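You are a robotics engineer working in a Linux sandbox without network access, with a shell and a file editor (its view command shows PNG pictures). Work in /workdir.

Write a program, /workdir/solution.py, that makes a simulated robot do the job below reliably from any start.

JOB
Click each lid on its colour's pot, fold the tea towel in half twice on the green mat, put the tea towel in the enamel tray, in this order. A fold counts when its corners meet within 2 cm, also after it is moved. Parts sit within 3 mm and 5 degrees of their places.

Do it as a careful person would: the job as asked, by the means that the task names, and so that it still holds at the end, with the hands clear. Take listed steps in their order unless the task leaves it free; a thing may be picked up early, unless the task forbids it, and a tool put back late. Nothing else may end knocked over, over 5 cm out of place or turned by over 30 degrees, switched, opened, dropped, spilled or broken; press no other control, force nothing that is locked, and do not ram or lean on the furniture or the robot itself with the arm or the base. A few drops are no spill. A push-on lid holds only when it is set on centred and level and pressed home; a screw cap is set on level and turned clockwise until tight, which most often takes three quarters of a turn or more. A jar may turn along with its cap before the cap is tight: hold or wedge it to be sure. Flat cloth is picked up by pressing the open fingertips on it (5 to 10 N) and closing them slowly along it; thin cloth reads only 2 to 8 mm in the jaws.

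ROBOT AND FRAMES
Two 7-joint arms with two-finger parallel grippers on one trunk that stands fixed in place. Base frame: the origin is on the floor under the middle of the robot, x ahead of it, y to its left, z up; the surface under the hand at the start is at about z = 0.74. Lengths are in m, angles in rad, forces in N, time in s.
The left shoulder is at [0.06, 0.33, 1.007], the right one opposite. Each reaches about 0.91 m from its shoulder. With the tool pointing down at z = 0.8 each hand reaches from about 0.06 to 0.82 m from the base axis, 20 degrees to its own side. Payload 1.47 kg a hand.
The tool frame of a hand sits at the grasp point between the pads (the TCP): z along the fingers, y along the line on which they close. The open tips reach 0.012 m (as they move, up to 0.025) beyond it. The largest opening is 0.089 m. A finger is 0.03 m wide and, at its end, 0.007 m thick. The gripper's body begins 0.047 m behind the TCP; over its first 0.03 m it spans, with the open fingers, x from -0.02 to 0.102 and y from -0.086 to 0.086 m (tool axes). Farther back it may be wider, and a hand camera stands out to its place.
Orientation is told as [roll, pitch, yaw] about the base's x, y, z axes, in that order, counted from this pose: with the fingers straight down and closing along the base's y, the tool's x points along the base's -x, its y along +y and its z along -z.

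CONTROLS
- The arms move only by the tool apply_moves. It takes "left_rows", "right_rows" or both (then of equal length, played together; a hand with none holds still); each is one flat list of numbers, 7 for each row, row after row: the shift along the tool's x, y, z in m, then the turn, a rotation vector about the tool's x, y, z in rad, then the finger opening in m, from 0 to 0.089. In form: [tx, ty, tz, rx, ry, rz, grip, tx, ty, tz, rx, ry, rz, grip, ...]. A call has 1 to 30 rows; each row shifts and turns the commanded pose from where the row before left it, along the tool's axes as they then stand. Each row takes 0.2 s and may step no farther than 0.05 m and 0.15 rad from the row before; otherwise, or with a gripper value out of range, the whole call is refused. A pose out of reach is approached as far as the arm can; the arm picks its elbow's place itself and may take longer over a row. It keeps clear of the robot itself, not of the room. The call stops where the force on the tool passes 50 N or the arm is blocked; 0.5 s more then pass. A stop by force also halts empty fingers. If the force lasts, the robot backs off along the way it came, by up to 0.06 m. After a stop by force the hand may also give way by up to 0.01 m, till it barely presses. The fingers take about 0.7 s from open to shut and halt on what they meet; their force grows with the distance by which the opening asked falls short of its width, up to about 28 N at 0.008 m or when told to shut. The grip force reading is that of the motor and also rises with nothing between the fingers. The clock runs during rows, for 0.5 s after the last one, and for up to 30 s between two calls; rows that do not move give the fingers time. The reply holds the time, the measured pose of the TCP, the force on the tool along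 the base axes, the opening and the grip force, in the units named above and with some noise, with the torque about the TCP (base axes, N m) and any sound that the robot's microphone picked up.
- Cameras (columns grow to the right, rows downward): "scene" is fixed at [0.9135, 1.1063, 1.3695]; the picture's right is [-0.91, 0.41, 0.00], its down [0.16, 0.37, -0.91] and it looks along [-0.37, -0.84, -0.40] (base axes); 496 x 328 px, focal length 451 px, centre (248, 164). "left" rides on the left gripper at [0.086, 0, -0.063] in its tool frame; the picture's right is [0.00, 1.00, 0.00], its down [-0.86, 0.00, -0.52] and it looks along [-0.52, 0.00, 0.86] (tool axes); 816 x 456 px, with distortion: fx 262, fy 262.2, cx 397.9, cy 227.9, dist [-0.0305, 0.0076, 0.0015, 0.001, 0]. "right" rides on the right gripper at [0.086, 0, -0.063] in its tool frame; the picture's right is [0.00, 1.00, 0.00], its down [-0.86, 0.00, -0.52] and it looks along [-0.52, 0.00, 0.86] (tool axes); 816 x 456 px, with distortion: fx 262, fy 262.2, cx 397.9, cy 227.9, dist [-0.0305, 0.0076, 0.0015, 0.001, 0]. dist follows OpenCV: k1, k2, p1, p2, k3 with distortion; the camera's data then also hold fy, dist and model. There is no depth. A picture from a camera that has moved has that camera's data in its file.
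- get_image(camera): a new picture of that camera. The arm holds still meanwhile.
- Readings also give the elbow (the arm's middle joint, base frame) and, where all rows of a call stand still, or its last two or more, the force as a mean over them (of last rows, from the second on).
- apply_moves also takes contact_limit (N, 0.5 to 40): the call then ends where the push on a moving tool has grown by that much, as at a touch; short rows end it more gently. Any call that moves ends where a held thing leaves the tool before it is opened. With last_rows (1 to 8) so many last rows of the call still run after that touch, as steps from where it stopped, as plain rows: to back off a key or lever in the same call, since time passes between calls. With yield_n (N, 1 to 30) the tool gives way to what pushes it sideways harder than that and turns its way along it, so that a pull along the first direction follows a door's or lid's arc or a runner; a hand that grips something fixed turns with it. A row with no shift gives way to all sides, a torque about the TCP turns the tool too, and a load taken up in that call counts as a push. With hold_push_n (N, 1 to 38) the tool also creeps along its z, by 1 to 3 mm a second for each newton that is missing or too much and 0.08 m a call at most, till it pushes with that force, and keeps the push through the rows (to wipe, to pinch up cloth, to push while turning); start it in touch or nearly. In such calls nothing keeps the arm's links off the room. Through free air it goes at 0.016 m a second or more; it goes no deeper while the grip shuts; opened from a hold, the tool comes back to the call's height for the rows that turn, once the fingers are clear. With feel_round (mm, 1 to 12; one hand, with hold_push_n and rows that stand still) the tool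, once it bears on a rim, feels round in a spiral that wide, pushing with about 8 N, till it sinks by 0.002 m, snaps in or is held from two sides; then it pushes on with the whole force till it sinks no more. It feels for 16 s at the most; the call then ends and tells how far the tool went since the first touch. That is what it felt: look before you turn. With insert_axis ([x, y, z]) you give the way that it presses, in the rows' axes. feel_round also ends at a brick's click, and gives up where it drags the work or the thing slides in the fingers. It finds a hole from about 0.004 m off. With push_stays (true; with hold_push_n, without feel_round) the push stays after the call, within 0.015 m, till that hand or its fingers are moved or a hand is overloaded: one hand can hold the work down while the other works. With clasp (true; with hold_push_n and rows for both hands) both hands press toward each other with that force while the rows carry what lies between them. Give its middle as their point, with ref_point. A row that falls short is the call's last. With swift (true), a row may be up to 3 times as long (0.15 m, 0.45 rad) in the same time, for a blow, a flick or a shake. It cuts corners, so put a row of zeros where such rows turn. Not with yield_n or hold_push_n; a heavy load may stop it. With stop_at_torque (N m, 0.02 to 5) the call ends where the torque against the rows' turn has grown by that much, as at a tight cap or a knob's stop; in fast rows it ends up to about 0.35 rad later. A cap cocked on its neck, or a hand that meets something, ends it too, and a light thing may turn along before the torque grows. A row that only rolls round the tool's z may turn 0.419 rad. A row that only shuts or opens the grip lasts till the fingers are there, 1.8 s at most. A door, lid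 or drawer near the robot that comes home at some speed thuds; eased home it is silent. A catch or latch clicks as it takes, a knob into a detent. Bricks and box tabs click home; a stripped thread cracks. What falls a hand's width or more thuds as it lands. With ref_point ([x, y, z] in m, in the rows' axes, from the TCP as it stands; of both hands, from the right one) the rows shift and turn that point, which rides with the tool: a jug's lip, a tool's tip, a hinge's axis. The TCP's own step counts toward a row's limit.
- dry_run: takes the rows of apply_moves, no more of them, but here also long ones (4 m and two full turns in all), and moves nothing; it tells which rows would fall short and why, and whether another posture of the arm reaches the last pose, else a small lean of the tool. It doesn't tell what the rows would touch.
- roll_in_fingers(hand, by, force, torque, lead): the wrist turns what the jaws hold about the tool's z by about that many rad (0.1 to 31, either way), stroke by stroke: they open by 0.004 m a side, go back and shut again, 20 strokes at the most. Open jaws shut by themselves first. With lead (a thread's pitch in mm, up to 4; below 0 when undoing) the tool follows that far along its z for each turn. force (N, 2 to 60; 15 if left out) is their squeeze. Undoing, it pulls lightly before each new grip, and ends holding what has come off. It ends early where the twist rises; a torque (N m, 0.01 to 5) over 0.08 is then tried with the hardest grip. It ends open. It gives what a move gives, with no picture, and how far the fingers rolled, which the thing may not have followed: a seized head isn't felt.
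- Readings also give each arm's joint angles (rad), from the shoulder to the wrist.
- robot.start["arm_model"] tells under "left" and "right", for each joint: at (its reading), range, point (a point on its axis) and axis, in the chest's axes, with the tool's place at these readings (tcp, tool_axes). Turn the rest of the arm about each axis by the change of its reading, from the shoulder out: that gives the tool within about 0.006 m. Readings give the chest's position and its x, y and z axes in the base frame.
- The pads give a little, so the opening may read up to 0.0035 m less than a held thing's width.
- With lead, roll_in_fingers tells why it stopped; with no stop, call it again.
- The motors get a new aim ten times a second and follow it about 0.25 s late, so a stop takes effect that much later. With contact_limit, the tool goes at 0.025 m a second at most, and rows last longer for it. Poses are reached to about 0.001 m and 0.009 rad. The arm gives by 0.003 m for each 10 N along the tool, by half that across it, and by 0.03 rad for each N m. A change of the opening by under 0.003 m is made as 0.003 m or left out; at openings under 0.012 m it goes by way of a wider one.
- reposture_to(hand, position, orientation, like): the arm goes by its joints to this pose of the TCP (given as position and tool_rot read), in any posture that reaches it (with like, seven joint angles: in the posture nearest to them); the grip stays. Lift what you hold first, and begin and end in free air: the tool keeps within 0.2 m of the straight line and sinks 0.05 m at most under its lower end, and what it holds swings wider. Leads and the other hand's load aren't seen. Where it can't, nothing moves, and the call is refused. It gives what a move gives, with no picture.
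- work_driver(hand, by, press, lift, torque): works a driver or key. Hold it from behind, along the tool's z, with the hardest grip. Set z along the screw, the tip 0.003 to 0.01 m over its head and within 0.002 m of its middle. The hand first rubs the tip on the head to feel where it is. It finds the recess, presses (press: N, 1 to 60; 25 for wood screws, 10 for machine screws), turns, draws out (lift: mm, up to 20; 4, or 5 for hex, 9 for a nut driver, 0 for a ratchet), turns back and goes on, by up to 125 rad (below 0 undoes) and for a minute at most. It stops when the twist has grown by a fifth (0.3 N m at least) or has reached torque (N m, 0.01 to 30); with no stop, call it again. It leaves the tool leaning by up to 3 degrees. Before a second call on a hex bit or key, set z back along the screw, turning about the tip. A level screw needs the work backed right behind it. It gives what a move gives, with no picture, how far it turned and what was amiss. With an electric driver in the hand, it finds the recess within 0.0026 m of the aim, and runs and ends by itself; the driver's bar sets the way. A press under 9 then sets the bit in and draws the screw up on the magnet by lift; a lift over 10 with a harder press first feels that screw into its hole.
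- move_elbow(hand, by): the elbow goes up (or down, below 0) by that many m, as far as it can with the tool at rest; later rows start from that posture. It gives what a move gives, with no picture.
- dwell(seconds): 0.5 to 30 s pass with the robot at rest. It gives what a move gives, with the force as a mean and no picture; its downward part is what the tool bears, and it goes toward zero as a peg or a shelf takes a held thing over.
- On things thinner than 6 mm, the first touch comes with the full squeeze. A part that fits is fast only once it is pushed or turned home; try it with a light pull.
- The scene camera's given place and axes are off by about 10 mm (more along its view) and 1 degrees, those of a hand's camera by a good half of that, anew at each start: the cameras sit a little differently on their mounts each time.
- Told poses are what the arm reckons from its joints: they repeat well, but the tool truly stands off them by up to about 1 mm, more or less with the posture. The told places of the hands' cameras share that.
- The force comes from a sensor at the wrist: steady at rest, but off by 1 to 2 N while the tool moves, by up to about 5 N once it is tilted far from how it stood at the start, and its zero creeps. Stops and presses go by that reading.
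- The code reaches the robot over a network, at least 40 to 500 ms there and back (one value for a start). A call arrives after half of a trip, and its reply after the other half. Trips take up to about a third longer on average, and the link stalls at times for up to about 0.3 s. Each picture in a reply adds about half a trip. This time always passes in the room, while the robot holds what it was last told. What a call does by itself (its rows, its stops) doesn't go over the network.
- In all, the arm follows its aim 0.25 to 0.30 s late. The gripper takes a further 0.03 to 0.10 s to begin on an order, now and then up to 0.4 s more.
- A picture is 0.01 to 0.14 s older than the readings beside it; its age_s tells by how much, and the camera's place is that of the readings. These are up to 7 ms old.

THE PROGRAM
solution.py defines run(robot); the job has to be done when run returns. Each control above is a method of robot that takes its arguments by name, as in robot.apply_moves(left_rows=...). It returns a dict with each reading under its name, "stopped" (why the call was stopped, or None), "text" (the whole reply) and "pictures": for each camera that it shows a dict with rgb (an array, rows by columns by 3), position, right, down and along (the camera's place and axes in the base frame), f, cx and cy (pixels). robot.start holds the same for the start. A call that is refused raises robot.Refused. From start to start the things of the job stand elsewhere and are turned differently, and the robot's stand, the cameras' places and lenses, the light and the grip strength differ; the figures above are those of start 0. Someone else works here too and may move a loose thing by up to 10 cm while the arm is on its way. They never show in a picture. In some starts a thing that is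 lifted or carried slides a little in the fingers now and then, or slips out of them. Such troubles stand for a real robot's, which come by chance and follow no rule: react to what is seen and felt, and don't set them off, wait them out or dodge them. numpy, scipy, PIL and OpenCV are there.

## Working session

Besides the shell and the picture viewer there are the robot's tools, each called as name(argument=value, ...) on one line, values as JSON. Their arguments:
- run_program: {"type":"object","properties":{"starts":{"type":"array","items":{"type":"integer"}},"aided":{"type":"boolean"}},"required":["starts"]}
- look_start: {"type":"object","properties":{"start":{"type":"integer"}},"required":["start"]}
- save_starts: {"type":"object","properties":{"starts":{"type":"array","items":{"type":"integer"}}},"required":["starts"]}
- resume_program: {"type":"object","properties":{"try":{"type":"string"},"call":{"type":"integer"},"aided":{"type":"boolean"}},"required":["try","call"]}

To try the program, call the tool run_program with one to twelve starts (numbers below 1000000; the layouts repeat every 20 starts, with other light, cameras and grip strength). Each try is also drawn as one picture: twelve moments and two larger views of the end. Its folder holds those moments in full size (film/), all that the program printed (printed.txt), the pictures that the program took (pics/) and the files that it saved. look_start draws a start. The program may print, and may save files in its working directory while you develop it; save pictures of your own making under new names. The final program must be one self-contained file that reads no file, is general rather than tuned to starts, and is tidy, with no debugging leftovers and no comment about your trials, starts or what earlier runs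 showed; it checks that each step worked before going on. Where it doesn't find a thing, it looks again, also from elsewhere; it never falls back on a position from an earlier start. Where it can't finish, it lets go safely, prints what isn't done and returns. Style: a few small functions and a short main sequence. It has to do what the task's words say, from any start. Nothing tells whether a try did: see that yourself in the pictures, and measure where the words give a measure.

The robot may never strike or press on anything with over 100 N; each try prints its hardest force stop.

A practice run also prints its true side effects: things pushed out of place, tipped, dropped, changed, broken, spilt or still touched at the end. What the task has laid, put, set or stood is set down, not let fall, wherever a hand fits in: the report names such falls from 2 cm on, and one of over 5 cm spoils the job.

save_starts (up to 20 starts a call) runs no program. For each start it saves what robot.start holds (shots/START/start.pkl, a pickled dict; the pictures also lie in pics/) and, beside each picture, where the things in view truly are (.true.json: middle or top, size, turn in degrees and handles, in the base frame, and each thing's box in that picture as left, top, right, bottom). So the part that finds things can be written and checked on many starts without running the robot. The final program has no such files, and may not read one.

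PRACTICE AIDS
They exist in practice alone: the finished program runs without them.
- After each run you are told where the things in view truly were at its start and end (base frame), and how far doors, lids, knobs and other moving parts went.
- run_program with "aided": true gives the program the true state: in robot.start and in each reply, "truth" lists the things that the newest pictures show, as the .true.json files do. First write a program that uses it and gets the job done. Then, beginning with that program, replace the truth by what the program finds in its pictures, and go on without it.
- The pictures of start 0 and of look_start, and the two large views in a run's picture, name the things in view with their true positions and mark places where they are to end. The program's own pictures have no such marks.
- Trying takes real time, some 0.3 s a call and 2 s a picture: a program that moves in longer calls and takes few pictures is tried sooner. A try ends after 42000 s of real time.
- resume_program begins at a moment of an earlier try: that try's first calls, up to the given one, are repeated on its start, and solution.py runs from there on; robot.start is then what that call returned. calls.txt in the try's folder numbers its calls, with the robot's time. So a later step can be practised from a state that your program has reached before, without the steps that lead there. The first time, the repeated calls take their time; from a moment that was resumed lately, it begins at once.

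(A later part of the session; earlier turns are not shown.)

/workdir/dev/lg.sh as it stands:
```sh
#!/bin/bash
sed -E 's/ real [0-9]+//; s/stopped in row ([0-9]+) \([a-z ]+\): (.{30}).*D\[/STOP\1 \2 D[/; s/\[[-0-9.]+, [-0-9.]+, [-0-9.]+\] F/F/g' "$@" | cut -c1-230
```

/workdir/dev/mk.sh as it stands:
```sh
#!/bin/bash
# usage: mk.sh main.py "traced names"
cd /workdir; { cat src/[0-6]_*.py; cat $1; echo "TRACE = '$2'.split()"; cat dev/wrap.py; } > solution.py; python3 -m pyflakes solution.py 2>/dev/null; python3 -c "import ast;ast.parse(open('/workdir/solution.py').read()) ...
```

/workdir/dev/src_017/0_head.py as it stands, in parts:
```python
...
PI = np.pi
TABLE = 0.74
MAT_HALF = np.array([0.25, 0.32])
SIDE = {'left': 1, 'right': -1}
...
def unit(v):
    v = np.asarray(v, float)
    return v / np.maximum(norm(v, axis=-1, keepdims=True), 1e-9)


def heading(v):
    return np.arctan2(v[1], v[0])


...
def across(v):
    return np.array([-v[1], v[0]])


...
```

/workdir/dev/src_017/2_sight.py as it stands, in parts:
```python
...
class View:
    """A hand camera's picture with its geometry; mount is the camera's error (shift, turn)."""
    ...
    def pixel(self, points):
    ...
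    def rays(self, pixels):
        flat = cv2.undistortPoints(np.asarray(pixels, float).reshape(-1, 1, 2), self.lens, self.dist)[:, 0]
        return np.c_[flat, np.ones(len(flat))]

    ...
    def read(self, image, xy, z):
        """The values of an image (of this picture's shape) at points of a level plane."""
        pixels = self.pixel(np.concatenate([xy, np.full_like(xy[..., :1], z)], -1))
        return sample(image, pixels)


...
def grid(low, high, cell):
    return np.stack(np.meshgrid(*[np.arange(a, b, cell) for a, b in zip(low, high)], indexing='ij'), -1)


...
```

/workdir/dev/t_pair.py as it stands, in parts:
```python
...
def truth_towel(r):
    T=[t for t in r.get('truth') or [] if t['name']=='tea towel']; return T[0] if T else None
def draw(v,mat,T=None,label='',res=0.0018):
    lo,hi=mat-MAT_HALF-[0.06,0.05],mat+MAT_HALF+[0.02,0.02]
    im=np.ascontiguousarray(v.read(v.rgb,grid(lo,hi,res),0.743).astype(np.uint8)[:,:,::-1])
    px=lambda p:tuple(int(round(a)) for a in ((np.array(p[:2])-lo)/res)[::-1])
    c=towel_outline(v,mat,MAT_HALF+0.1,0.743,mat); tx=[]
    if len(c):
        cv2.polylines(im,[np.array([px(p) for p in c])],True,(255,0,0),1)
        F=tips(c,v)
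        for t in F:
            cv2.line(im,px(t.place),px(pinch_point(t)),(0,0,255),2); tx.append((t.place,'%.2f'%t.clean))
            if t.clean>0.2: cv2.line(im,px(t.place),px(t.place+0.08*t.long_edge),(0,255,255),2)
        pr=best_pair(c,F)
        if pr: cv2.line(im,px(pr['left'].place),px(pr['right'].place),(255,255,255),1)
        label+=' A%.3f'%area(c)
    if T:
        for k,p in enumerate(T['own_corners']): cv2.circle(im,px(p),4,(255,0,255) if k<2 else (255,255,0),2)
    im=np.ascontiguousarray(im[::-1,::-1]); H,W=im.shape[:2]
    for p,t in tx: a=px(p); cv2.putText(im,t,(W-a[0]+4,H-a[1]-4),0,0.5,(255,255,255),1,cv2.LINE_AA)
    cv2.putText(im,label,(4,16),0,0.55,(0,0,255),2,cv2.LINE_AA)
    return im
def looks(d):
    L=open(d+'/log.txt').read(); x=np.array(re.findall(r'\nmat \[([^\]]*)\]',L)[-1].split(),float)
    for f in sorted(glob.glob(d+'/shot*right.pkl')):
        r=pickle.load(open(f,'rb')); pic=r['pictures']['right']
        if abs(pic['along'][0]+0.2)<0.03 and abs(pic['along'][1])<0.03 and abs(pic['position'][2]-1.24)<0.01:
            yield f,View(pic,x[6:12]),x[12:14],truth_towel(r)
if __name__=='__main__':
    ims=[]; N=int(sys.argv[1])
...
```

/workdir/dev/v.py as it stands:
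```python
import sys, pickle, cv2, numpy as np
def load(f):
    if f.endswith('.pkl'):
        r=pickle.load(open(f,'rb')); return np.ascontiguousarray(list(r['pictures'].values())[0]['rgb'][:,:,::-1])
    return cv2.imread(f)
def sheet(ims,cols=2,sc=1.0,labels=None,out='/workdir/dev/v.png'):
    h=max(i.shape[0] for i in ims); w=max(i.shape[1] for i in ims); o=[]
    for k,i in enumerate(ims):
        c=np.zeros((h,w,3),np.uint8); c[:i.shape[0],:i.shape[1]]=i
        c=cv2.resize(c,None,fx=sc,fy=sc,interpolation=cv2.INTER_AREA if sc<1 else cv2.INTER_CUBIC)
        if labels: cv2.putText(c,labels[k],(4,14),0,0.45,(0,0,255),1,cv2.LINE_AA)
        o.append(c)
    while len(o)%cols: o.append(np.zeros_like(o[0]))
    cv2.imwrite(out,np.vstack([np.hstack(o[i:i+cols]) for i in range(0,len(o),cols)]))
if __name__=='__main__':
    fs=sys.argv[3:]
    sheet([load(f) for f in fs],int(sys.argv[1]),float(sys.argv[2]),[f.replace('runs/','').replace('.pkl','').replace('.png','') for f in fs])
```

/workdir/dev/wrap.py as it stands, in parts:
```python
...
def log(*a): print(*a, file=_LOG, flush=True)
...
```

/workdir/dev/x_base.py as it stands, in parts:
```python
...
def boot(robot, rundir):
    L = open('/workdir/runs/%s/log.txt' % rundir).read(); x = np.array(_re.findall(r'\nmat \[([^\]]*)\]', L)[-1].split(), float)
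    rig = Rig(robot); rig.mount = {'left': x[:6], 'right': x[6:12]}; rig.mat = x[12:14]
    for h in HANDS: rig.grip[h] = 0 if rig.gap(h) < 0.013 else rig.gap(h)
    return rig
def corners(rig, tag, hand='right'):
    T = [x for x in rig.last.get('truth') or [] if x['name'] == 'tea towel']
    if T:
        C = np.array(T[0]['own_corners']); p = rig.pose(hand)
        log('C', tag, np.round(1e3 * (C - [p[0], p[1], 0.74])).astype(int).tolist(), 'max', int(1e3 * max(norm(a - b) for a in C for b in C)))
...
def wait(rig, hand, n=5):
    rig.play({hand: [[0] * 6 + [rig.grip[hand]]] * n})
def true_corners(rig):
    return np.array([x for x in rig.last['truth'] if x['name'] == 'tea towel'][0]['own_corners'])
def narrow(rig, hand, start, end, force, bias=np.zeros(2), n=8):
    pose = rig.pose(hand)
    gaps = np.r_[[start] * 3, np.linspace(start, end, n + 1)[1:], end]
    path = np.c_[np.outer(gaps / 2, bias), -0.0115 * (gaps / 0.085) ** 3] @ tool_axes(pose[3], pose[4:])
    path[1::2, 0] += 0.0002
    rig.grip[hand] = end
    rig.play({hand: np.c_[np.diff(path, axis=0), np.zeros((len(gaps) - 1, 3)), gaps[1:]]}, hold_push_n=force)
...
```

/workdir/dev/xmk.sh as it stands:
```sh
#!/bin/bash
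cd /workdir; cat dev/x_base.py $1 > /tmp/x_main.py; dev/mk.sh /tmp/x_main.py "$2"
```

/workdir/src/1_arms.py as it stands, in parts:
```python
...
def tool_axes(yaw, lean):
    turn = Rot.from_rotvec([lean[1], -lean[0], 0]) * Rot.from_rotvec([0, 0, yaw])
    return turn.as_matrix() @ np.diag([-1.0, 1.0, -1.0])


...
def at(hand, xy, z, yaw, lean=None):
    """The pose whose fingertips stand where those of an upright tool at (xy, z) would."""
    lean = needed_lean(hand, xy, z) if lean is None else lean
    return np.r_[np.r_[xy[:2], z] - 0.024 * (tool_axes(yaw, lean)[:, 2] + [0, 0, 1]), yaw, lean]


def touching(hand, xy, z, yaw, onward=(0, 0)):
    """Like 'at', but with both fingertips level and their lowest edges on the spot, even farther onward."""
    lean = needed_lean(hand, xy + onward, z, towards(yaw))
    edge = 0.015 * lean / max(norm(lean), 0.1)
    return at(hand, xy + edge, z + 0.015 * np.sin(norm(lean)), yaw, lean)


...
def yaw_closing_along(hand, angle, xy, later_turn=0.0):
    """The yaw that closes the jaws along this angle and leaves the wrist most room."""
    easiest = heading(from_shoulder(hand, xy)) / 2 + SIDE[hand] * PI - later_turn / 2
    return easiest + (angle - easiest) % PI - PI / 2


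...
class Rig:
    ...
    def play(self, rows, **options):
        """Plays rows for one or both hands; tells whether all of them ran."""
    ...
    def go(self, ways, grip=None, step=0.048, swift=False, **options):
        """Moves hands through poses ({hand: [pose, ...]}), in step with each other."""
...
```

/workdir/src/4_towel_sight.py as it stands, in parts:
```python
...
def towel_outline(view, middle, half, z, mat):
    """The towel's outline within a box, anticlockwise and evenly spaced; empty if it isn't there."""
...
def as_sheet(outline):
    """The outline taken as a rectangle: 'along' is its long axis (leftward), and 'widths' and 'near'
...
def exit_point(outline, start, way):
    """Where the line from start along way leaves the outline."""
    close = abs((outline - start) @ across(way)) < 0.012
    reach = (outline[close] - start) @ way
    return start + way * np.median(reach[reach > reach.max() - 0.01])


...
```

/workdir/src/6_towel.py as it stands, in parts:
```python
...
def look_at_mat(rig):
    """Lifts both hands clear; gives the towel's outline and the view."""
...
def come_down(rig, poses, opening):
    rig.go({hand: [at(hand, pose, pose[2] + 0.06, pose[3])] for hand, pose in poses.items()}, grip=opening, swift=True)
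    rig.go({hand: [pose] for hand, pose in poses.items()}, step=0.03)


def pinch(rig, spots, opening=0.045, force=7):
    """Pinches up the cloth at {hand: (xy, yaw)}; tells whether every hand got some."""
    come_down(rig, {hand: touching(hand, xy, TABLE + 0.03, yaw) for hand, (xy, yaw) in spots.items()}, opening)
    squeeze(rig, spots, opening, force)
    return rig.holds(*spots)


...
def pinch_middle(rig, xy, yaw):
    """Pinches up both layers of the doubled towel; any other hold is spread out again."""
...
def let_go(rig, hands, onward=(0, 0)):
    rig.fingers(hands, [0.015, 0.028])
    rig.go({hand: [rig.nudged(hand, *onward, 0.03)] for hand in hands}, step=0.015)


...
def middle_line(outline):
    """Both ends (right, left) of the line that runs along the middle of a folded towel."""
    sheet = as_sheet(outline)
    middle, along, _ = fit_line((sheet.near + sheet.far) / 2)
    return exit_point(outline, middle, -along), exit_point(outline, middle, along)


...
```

View /workdir/dev/v.png

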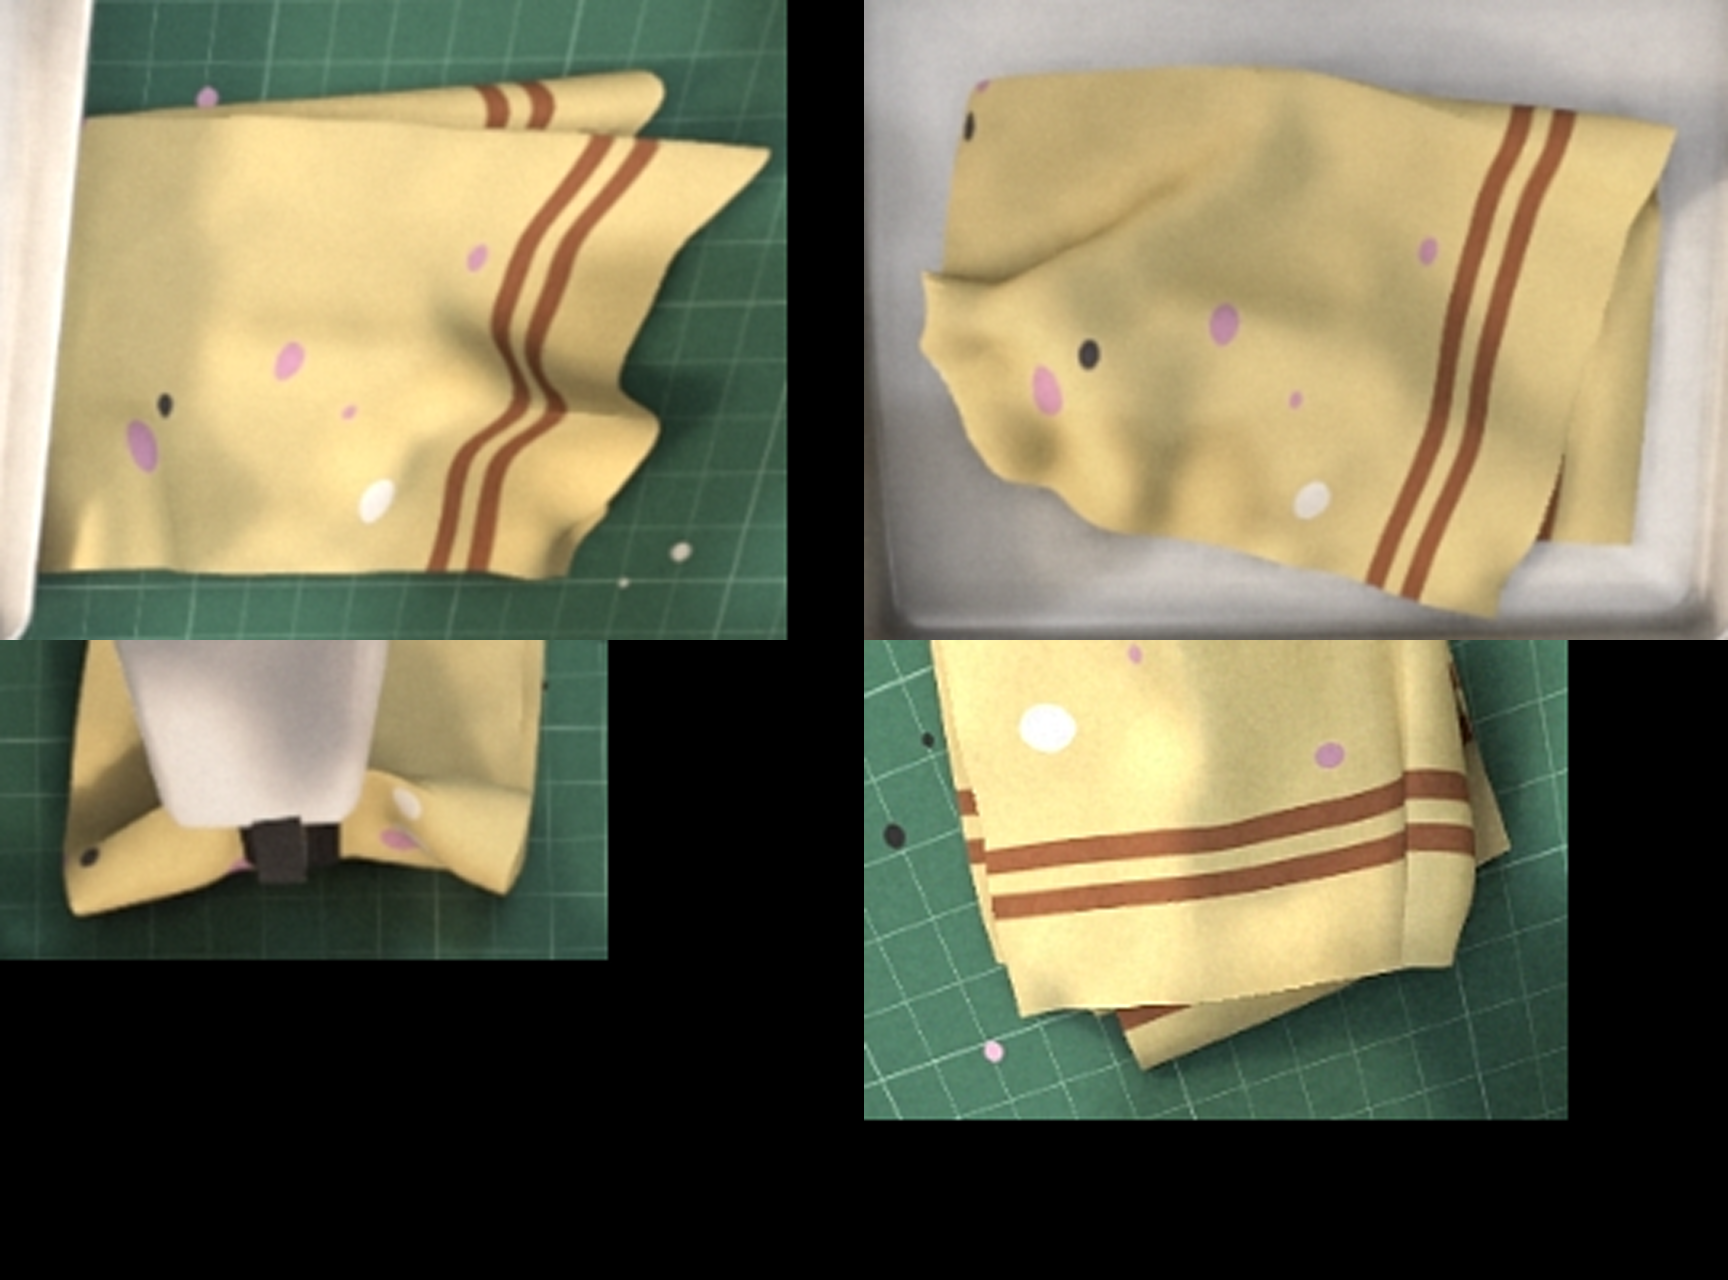

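```bash
cd /workdir; cat dev/t_pair.py | head -30; cat > dev/t_pack.py <<'EOF'
import sys; sys.path.insert(0,'dev')
from t_pair import *
import pickle
def mount_of(d):
    L=open('runs/%s/log.txt'%d).read()
    m=re.findall(r'\nmat \[([^\]]*)\]',L)
    if not m: return mount_of('017_'+d.split('_')[1])
    return np.array(m[-1].split(),float)
if __name__=='__main__':
  ims=[]
  for spec in sys.argv[2:]:
    d,n=spec.split(':'); f=glob.glob('runs/%s/shot%03d_*.pkl'%(d,int(n)))[0]; r=pickle.load(open(f,'rb')); h=list(r['pictures'])[0]
    x=mount_of(d); v=View(r['pictures'][h],x[:6] if h=='left' else x[6:12])
    T=[t for t in r['truth'] if t['name']=='tea towel'][0]; C=np.array(T['own_corners']); c=np.array(T['centre'])
    z=0.743 if c[1]<x[13]+0.32 else 0.756
    res=0.0005; lo=c[:2]-[0.11,0.14]; im=np.ascontiguousarray(v.read(v.rgb,grid(lo,lo+[0.22-1e-6,0.28-1e-6],res),z).astype(np.uint8)[::-1,::-1,::-1])
    H,W=im.shape[:2]; px=lambda p:(int(W-1-(p[1]-lo[1])/res),int(H-1-(p[0]-lo[0])/res))
    for k,q in enumerate(C):
        g=v.place[:2]+(q[:2]-v.place[:2])*(v.place[2]-z)/(v.place[2]-q[2]); cv2.circle(im,px(g),3,(255,0,255),1); cv2.putText(im,'%d:%d'%(k,(q[2]-z+0.003)*1000),(px(g)[0]+4,px(g)[1]+4),0,0.4,(255,0,0),1,cv2.LINE_AA)
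    for k in range(0,W,20): cv2.line(im,(k,0),(k,12 if k%100==0 else 5),(255,255,255),1)
    cv2.putText(im,'%s top %d'%(spec,(T['top_z']-z+0.003)*1000),(4,H-6),0,0.5,(0,0,255),1,cv2.LINE_AA); ims.append(im)
  sheet(ims,int(sys.argv[1]),1.0)
EOF
python3 dev/t_pack.py 3 017_start0:17 017_start9:20 017_start14:20 017_start17:14 026_start17:3 027_start17:5
```

```text
import sys,glob,pickle,re; sys.path.insert(0,'dev')
from v import sheet
import glob as G
exec(''.join(open(f).read() for f in sorted(G.glob('/workdir/src/[0-6]_*.py'))))
def truth_towel(r):
    T=[t for t in r.get('truth') or [] if t['name']=='tea towel']; return T[0] if T else None
def draw(v,mat,T=None,label='',res=0.0018):
    lo,hi=mat-MAT_HALF-[0.06,0.05],mat+MAT_HALF+[0.02,0.02]
    im=np.ascontiguousarray(v.read(v.rgb,grid(lo,hi,res),0.743).astype(np.uint8)[:,:,::-1])
    px=lambda p:tuple(int(round(a)) for a in ((np.array(p[:2])-lo)/res)[::-1])
    c=towel_outline(v,mat,MAT_HALF+0.1,0.743,mat); tx=[]
    if len(c):
        cv2.polylines(im,[np.array([px(p) for p in c])],True,(255,0,0),1)
        F=tips(c,v)
        for t in F:
            cv2.line(im,px(t.place),px(pinch_point(t)),(0,0,255),2); tx.append((t.place,'%.2f'%t.clean))
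            if t.clean>0.2: cv2.line(im,px(t.place),px(t.place+0.08*t.long_edge),(0,255,255),2)
        pr=best_pair(c,F)
        if pr: cv2.line(im,px(pr['left'].place),px(pr['right'].place),(255,255,255),1)
        label+=' A%.3f'%area(c)
    if T:
        for k,p in enumerate(T['own_corners']): cv2.circle(im,px(p),4,(255,0,255) if k<2 else (255,255,0),2)
    im=np.ascontiguousarray(im[::-1,::-1]); H,W=im.shape[:2]
    for p,t in tx: a=px(p); cv2.putText(im,t,(W-a[0]+4,H-a[1]-4),0,0.5,(255,255,255),1,cv2.LINE_AA)
    cv2.putText(im,label,(4,16),0,0.55,(0,0,255),2,cv2.LINE_AA)
    return im
def looks(d):
    L=open(d+'/log.txt').read(); x=np.array(re.findall(r'\nmat \[([^\]]*)\]',L)[-1].split(),float)
    for f in sorted(glob.glob(d+'/shot*right.pkl')):
        r=pickle.load(open(f,'rb')); pic=r['pictures']['right']
```

View /workdir/dev/v.png

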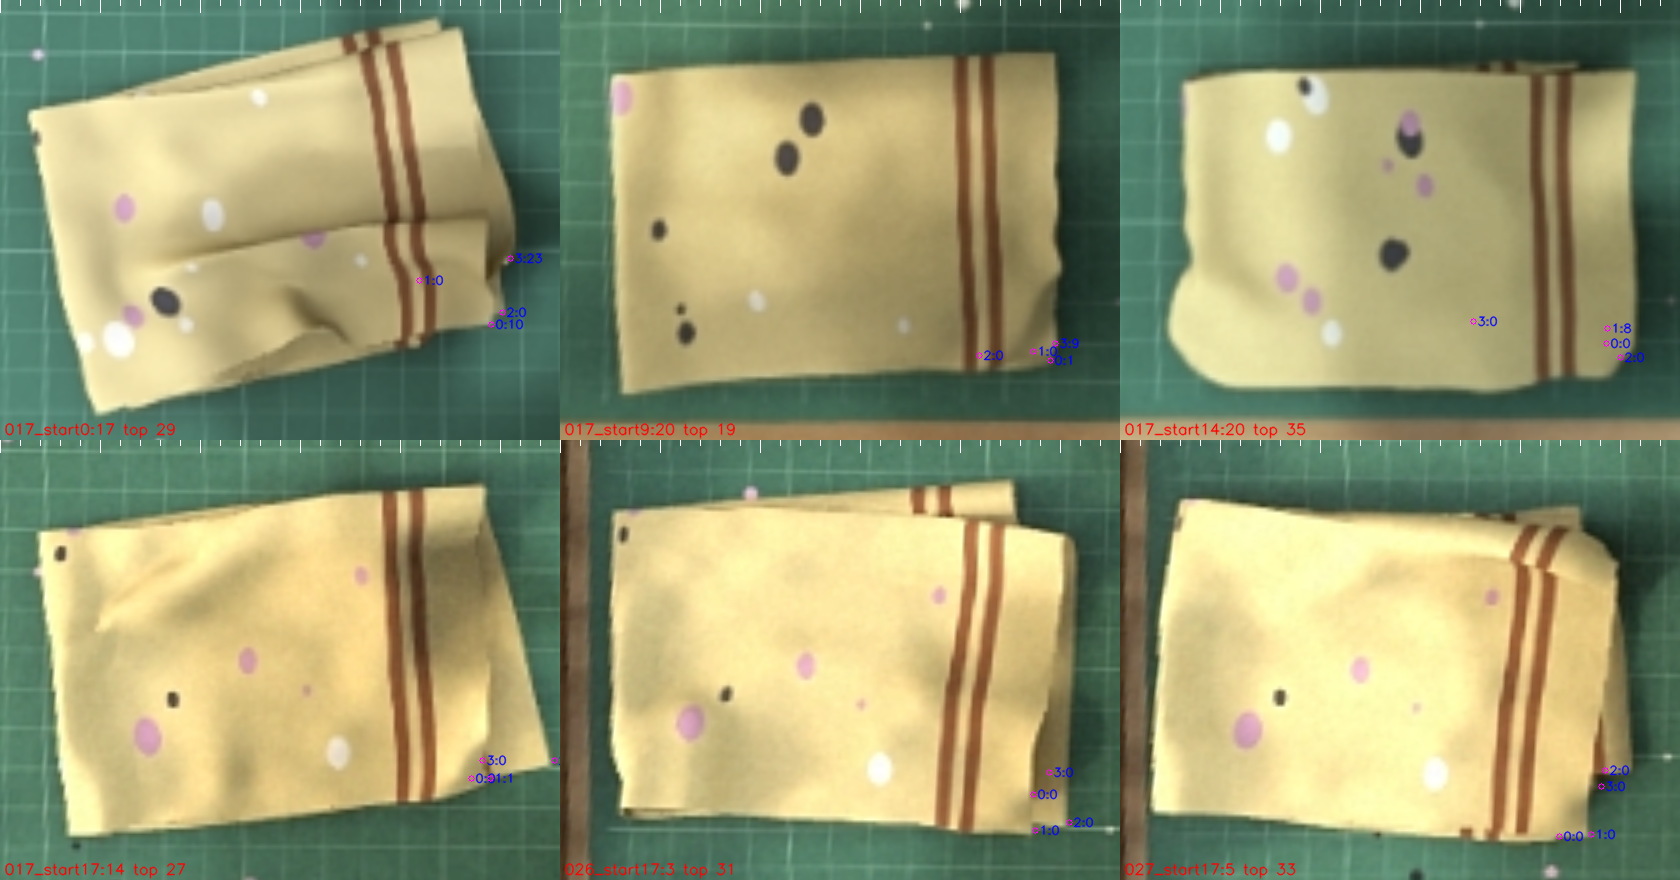

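```bash
cd /workdir; python3 - <<'EOF'
import sys; sys.path.insert(0,'dev')
from v import *
a=load('runs/026_start17/shot002_right.pkl')
fs=sorted(__import__('glob').glob('runs/026_start17/film/*'))
print(fs)
b=cv2.imread(fs[7]); print(b.shape)
ims=[a]+[cv2.resize(cv2.imread(f)[100:240,130:380],None,fx=3.26,fy=3.26,interpolation=cv2.INTER_CUBIC) for f in fs[-6:-1]]
sheet(ims,2,1.0)
EOF
```

```text
['runs/026_start17/film/00_172s.png', 'runs/026_start17/film/01_172s.png', 'runs/026_start17/film/02_191s.png', 'runs/026_start17/film/03_191s.png', 'runs/026_start17/film/04_203s.png', 'runs/026_start17/film/05_203s.png', 'runs/026_start17/film/06_217s.png', 'runs/026_start17/film/07_217s.png', 'runs/026_start17/film/08_229s.png', 'runs/026_start17/film/09_229s.png', 'runs/026_start17/film/10_234s.png', 'runs/026_start17/film/11_234s.png']
(400, 640, 3)
```

View /workdir/dev/v.png

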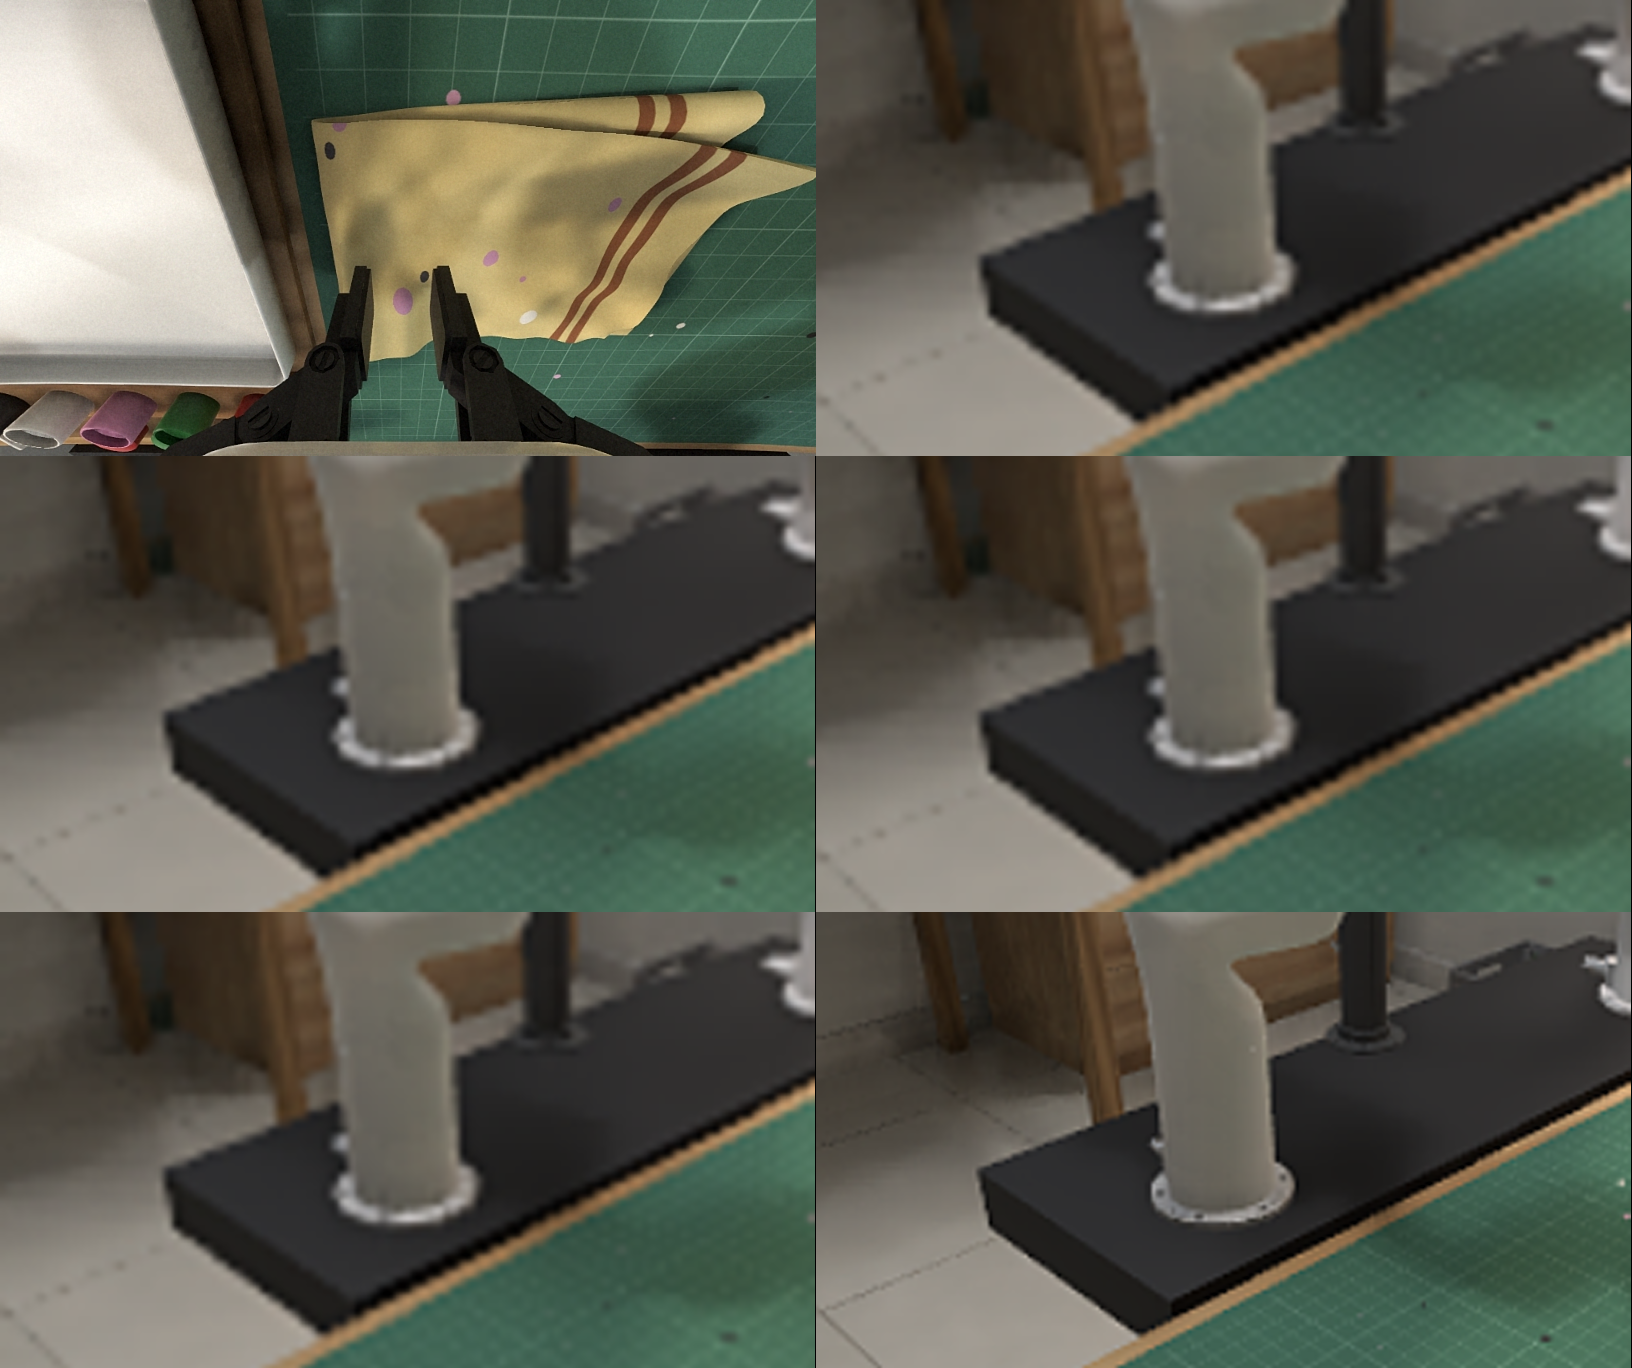

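```bash
cd /workdir; python3 - <<'EOF'
import sys; sys.path.insert(0,'dev')
from t_pack import *
x=mount_of('026_start17')
V=[View(pickle.load(open('runs/026_start17/shot%03d_right.pkl'%n,'rb'))['pictures']['right'],x[6:12]) for n in (2,3)]
c3=lambda a,b:(200+a/3,110+b/3)
P={'black':((329,150),c3(115,74)),'farleft':((312,120),c3(107,57)),'Tfar':((817,175),c3(471,72)),'Bfar':((764,96),c3(425,25)),'pink1':((402,301),c3(181,227)),'pink2':((490,258),c3(267,181)),'pink3':((615,204),c3(369,121)),'white':((528,317),c3(330,262)),'black2':((424,276),c3(207,204)),'stripeT':((707,146),c3(392,60)),'stripeB':((643,96),c3(347,32))}
for k,(a,b) in P.items():
    A=np.zeros((3,3));B=np.zeros(3)
    for v,p in zip(V,(a,b)):
        d=unit(v.axes@v.rays([p])[0]); M=np.eye(3)-np.outer(d,d); A+=M; B+=M@v.place
    X=np.linalg.solve(A,B); print(k,(1e3*(X-[0,0,0.74])).round(), [round(norm(v.pixel(X)-p),1) for v,p in zip(V,(a,b))])
EOF
```

```text
black [544.  74.  15.] [np.float64(3.5), np.float64(0.9)]
farleft [556.  82.   7.] [np.float64(4.0), np.float64(1.0)]
Tfar [ 539. -143.   25.] [np.float64(2.1), np.float64(0.3)]
Bfar [ 569. -114.   11.] [np.float64(1.0), np.float64(0.2)]
pink1 [452.  40.  17.] [np.float64(2.7), np.float64(1.0)]
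pink2 [480. -12.   9.] [np.float64(2.5), np.float64(0.8)]
pink3 [515. -77.   6.] [np.float64(0.9), np.float64(0.2)]
white [429. -49.   9.] [np.float64(1.6), np.float64(0.6)]
black2 [466.  26.  10.] [np.float64(2.5), np.float64(0.8)]
stripeT [549. -95.  18.] [np.float64(1.6), np.float64(0.3)]
stripeB [568. -66.   7.] [np.float64(1.9), np.float64(0.4)]
```

```bash
cd /workdir; cat >> dev/x_base.py <<'EOF'
def slide(rig, hand, xy, yaw, shift, floor=TABLE, force=4, opening=0.06):
    come_down(rig, {hand: touching(hand, xy, floor + 0.03, yaw)}, opening)
    pose = rig.pose(hand); n = int(norm(shift) / 0.003) + 1
    step = np.r_[shift / n, 0] @ tool_axes(pose[3], pose[4:])
    rig.play({hand: [[0.0002 * (-1) ** k, 0, 0, 0, 0, 0, opening] for k in range(4)] + [[*step, 0, 0, 0, opening]] * n}, hold_push_n=force)
    corners(rig, 'slid', hand)
    rig.go({hand: [rig.pose(hand) + [0, 0, 0.05, 0, 0, 0]]}); corners(rig, 'lifted', hand)
EOF
cat > dev/x1.py <<'EOF'
def run(robot):
    rig = boot(robot, '017_start17')
    view = rig.view('right'); outline = towel_outline(view, rig.mat, MAT_HALF + 0.1, TABLE + 0.003, rig.mat)
    right, left = middle_line(outline)
    C = true_corners(rig); log('ends', right, left, C[:, 1].mean())
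    middle, turn = (right + left) / 2, PI / 2 - heading(left - right)
    middle[1] = C[:, 1].mean() - 0.0145
    yaw = yaw_closing_along('right', heading(left - right), middle, turn)
    if not pinch_middle(rig, middle, yaw): return
    corners(rig, 'pinched')
    x = middle[0]; Y = rig.mat[1]
    def path(hand, yaw, *steps, step=0.048):
        rig.go({hand: [at(hand, (x, Y + y), TABLE + h, yaw) for y, h in steps]}, step=step)
    path('right', yaw + turn, (0.01, 0.28), (-0.15, 0.28)); wait(rig, 'right', 2); corners(rig, 'hang')
    path('right', yaw + turn, (-0.16, 0.25), (-0.04, 0.195), (0.17, 0.06), (0.2, 0.034)); corners(rig, 'land')
    let_go(rig, ['right']); corners(rig, 'released')
    look_at_mat(rig)
    for _ in range(2):
        C = true_corners(rig)[:, :2]; shift = C[[0, 3]].mean(0) - C[[1, 2]].mean(0); log('shift', shift)
        if norm(shift) < 0.009: break
        slide(rig, 'right', C[[1, 2]].mean(0) + [0.07, 0.05], -PI / 2 - PI, shift)
    outline, view = look_at_mat(rig)
    right, left = middle_line(outline); log('ends', right, left)
    along = unit(left - right); lyaw = yaw_closing_along('left', heading(along), left)
    pinch(rig, {'left': (left - 0.028 * along, lyaw)}, 0.07, 10); corners(rig, 'carry pinch', 'left')
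    lyaw += PI / 2 - heading(along)
    path('left', lyaw, (0.19, 0.07), (0.1, 0.28), (-0.1, 0.28)); wait(rig, 'left', 2); corners(rig, 'hang', 'left')
    path('left', lyaw, (-0.1, 0.25), (-0.02, 0.2), (0.17, 0.06), (0.2, 0.034)); corners(rig, 'land', 'left')
    let_go(rig, ['left']); corners(rig, 'released', 'left')
    look_at_mat(rig)
EOF
dev/xmk.sh dev/x1.py ""
```

```text
(no output)
```

resume_program(try="021_start17", call=71, aided=true)

```text
start 17: the program ran to its end; ended at 246 s after 32 calls; force stops 0; side effects: none; picture: runs/029_start17/film.png
truly, at the start (base frame, m): pot lid middle [0.257, 0.208, 0.757], turned -90.0 degrees; pot lid middle [0.261, 0.44, 0.754], turned -105.0 degrees; pot lid middle [0.247, 0.117, 0.757], turned 129.0 degrees; pot lid middle [0.257, 0.27, 0.757], turned -90.0 degrees; pot lid middle [0.257, 0.332, 0.757], turned -90.0 degrees; tea towel middle [0.331, -0.399, 0.759], its own corners [[0.323, -0.362, 0.741], [0.451, -0.472, 0.743], [0.372, -0.424, 0.793], [0.21, -0.346, 0.741]], 25% lying open; green mat top [0.45, -0.22, 0.74], turned 90.0 degrees; enamel tray top [0.5, 0.27, 0.753], turned -90.0 degrees; drying rack middle [0.53, 0.615, 0.754], turned -90.0 degrees; enamel tray middle [0.5, 0.27, 0.761], turned -90.0 degrees
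truly, at the end (base frame, m): pot lid middle [0.257, 0.208, 0.757], turned -90.0 degrees; pot lid middle [0.261, 0.44, 0.754], turned -105.0 degrees; pot lid middle [0.247, 0.117, 0.757], turned 129.0 degrees; pot lid middle [0.257, 0.27, 0.757], turned -90.0 degrees; pot lid middle [0.257, 0.332, 0.757], turned -90.0 degrees; tea towel middle [0.45, -0.112, 0.76], its own corners [[0.394, -0.138, 0.741], [0.413, -0.169, 0.741], [0.431, -0.2, 0.741], [0.399, -0.156, 0.741]], 18% lying open; green mat top [0.45, -0.22, 0.74], turned 90.0 degrees; enamel tray top [0.5, 0.27, 0.753], turned -90.0 degrees
```

```bash
cd /workdir; grep -E "^C |hold_push|PACKET|ends|shift|Trace|Error|stopped" runs/029_start17/log.txt | dev/lg.sh; python3 dev/t_pack.py 3 029_start17:2 029_start17:3 029_start17:4
```

```text
ends [ 0.45169517 -0.41453228] [0.44968658 0.02124544] -0.19949999999999998
  #4 t=188.4 r [0.4532, -0.2115, 0.7666] F[-0.5, 1.5, 9.8] gap 0.0032 28.2 {'hold_push_n': 10}  D[5, 26, 370, 392, 394, 368] Z[3, 1, 1, 1]
C pinched [[-75, 197, 3], [-74, -157, 1], [-60, -182, 1], [-70, 195, 1]] max 379
C hang [[-71, -1, 51], [-69, -26, 86], [-60, -25, 51], [-69, -9, 52]] max 43
C land [[-79, -195, 1], [-79, -168, 5], [-70, -203, 3], [-76, -196, 2]] max 36
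C released [[-79, -193, 1], [-79, -166, 5], [-70, -201, 3], [-76, -195, 2]] max 36
shift [-0.003  -0.0105]
  #15 t=211.1 r [0.4447, -0.162, 0.7664] F[0.4, 1.5, 4.1] gap 0.0604 0.3 {'hold_push_n': 4}  D[3, 36, 27, 8, 12, 29] Z[1, 5, 2, 2]
C slid [[-75, -57, 1], [-75, -30, 5], [-66, -65, 2], [-72, -59, 2]] max 36
C lifted [[-73, -56, 1], [-73, -29, 5], [-64, -64, 3], [-70, -58, 2]] max 36
shift [-0.003  -0.0105]
  #19 t=218.0 r [0.4429, -0.1687, 0.7663] F[0.5, 0.8, 4.3] gap 0.0600 0.6 {'hold_push_n': 4}  D[4, 36, 27, 8, 12, 29] Z[1, 5, 3, 2]
C slid [[-75, -59, 1], [-74, -32, 5], [-65, -67, 3], [-71, -61, 2]] max 36
C lifted [[-73, -58, 1], [-73, -31, 5], [-64, -66, 3], [-70, -59, 2]] max 36
ends [ 0.44420621 -0.23079825] [0.44847754 0.00107941]
  #25 t=235.4 l [0.4525, -0.0278, 0.7676] F[1.7, -0.3, 9.3] gap 0.0076 6.3 {'hold_push_n': 10}  D[4, 51, 42, 9, 13, 44] Z[1, 6, 3, 2]
C carry pinch [[-82, -182, 1], [-83, -140, 6], [-70, -190, 3], [-78, -184, 2]] max 51
C hang [[-49, 30, 38], [-44, -21, 92], [-29, -10, 35], [-53, 14, 39]] max 74
C land [[-61, 6, 37], [-44, -25, 93], [-29, -19, 36], [-57, -3, 38]] max 66
C released [[-56, 13, 1], [-38, -18, 1], [-20, -49, 1], [-51, -5, 1]] max 72
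```

View /workdir/dev/v.png

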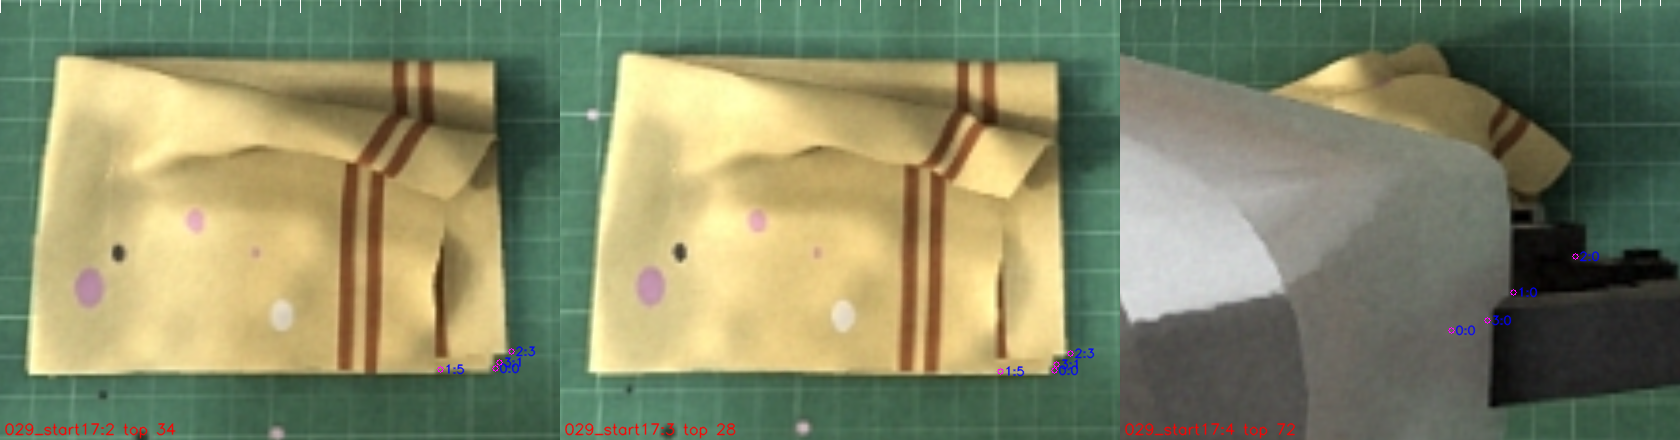

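```bash
cd /workdir; cat >> dev/x_base.py <<'EOF'
def fence(rig, hand, edge, inward, ends, floor=TABLE, force=5):
    """edge: point on the protruding end; the outer finger lands on it, the inner one stays."""
    yaw = yaw_closing_along(hand, heading(inward), edge)
    come_down(rig, {hand: touching(hand, edge + (0.0425 + 0.004) * inward, floor + 0.021, yaw)}, 0.085)
    gap = 0.085
    for end in ends:
        narrow(rig, hand, gap, end, force, bias=-inward, n=max(2, int((gap - end) / 0.005))); gap = end; corners(rig, 'fence %.3f' % end, hand)
    rig.go({hand: [rig.pose(hand) + [0, 0, 0.05, 0, 0, 0]]}, step=0.02)
    corners(rig, 'fenced', hand)
def park(rig, hand):
    rig.go({hand: [at(hand, (0.35, 0.47 * SIDE[hand]), 1.05, SIDE[hand] * PI)]}, swift=True)
EOF
cat > dev/x1.py <<'EOF'
def run(robot):
    rig = boot(robot, '017_start17')
    view = rig.view('right'); outline = towel_outline(view, rig.mat, MAT_HALF + 0.1, TABLE + 0.003, rig.mat)
    right, left = middle_line(outline)
    C = true_corners(rig)
    middle, turn = np.array([C[:, 0].mean() + 0.047, C[:, 1].mean() + 0.0145]), PI / 2 - heading(left - right)
    yaw = yaw_closing_along('right', heading(left - right), middle, turn)
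    pinch(rig, {'right': (middle, yaw)}, 0.082, 10)
    corners(rig, 'pinched')
    x = middle[0]; Y = rig.mat[1]
    def path(hand, yaw, *steps, step=0.048):
        rig.go({hand: [at(hand, (x, Y + y), TABLE + h, yaw) for y, h in steps]}, step=step)
    path('right', yaw + turn, (0.03, 0.07), (0.01, 0.28), (-0.15, 0.28)); wait(rig, 'right', 2); corners(rig, 'hang')
    path('right', yaw + turn, (-0.16, 0.25), (-0.04, 0.195), (0.17, 0.06), (0.2, 0.034)); corners(rig, 'land')
    let_go(rig, ['right']); corners(rig, 'released')
    look_at_mat(rig)
    C = true_corners(rig)[:, :2]
    fence(rig, 'right', np.array([C[:, 0].mean() + 0.018, C[:, 1].min()]), np.array([0, 1.0]), (0.055, 0.046))
    outline, view = look_at_mat(rig); park(rig, 'right')
    s = as_sheet(outline); along = s.along
    fold = exit_point(outline, s.near[10] - 0.047 * across(along), along); log('fold', fold)
    lyaw = yaw_closing_along('left', heading(along), fold)
    come_down(rig, {'left': touching('left', fold - 0.024 * along, TABLE + 0.024, lyaw)}, 0.06)
    narrow(rig, 'left', 0.06, 0.014, 8, bias=-along * -1, n=9); corners(rig, 'swept', 'left')
    rig.grip['left'] = 0; rig.play({'left': [[0.0002 * (-1) ** k, 0, 0, 0, 0, 0, 0] for k in range(4)]}, hold_push_n=8); corners(rig, 'carry pinch', 'left')
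    lyaw += PI / 2 - heading(along)
    path('left', lyaw, (0.17, 0.07), (0.1, 0.28), (-0.1, 0.28)); wait(rig, 'left', 2); corners(rig, 'hang', 'left')
    path('left', lyaw, (-0.1, 0.25), (-0.02, 0.2), (0.17, 0.06), (0.2, 0.034)); corners(rig, 'land', 'left')
    let_go(rig, ['left']); corners(rig, 'released', 'left')
    rig.go({'left': [at('left', (0.35, 0.3), 1.0, PI)]}, swift=True)
    look_at_mat(rig)
EOF
dev/xmk.sh dev/x1.py ""
```

```text
(no output)
```

resume_program(try="021_start17", call=71, aided=true)

```text
start 17: the program ran to its end; ended at 254 s after 31 calls; force stops 0; side effects: none; picture: runs/030_start17/film.png
truly, at the start (base frame, m): pot lid middle [0.257, 0.208, 0.757], turned -90.0 degrees; pot lid middle [0.261, 0.44, 0.754], turned -105.0 degrees; pot lid middle [0.247, 0.117, 0.757], turned 129.0 degrees; pot lid middle [0.257, 0.27, 0.757], turned -90.0 degrees; pot lid middle [0.257, 0.332, 0.757], turned -90.0 degrees; tea towel middle [0.331, -0.399, 0.759], its own corners [[0.323, -0.362, 0.741], [0.451, -0.472, 0.743], [0.372, -0.424, 0.793], [0.21, -0.346, 0.741]], 25% lying open; green mat top [0.45, -0.22, 0.74], turned 90.0 degrees; enamel tray top [0.5, 0.27, 0.753], turned -90.0 degrees; drying rack middle [0.53, 0.615, 0.754], turned -90.0 degrees; enamel tray middle [0.5, 0.27, 0.761], turned -90.0 degrees
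truly, at the end (base frame, m): pot lid middle [0.257, 0.208, 0.757], turned -90.0 degrees; pot lid middle [0.261, 0.44, 0.754], turned -105.0 degrees; pot lid middle [0.247, 0.117, 0.757], turned 129.0 degrees; pot lid middle [0.257, 0.27, 0.757], turned -90.0 degrees; pot lid middle [0.257, 0.332, 0.757], turned -90.0 degrees; tea towel middle [0.449, -0.109, 0.746], its own corners [[0.339, -0.158, 0.741], [0.367, -0.21, 0.742], [0.367, -0.23, 0.741], [0.391, -0.183, 0.741]], 29% lying open; green mat top [0.45, -0.22, 0.74], turned 90.0 degrees; enamel tray top [0.5, 0.27, 0.753], turned -90.0 degrees; finger paint set middle [0.335, 0.27, 0.769], turned -90.0 degrees; finger paint board middle [0.425, 0.27, 0.744], turned -90.0 degrees; enamel tray middle [0.5, 0.27, 0.761], turned -90.0 degrees
```

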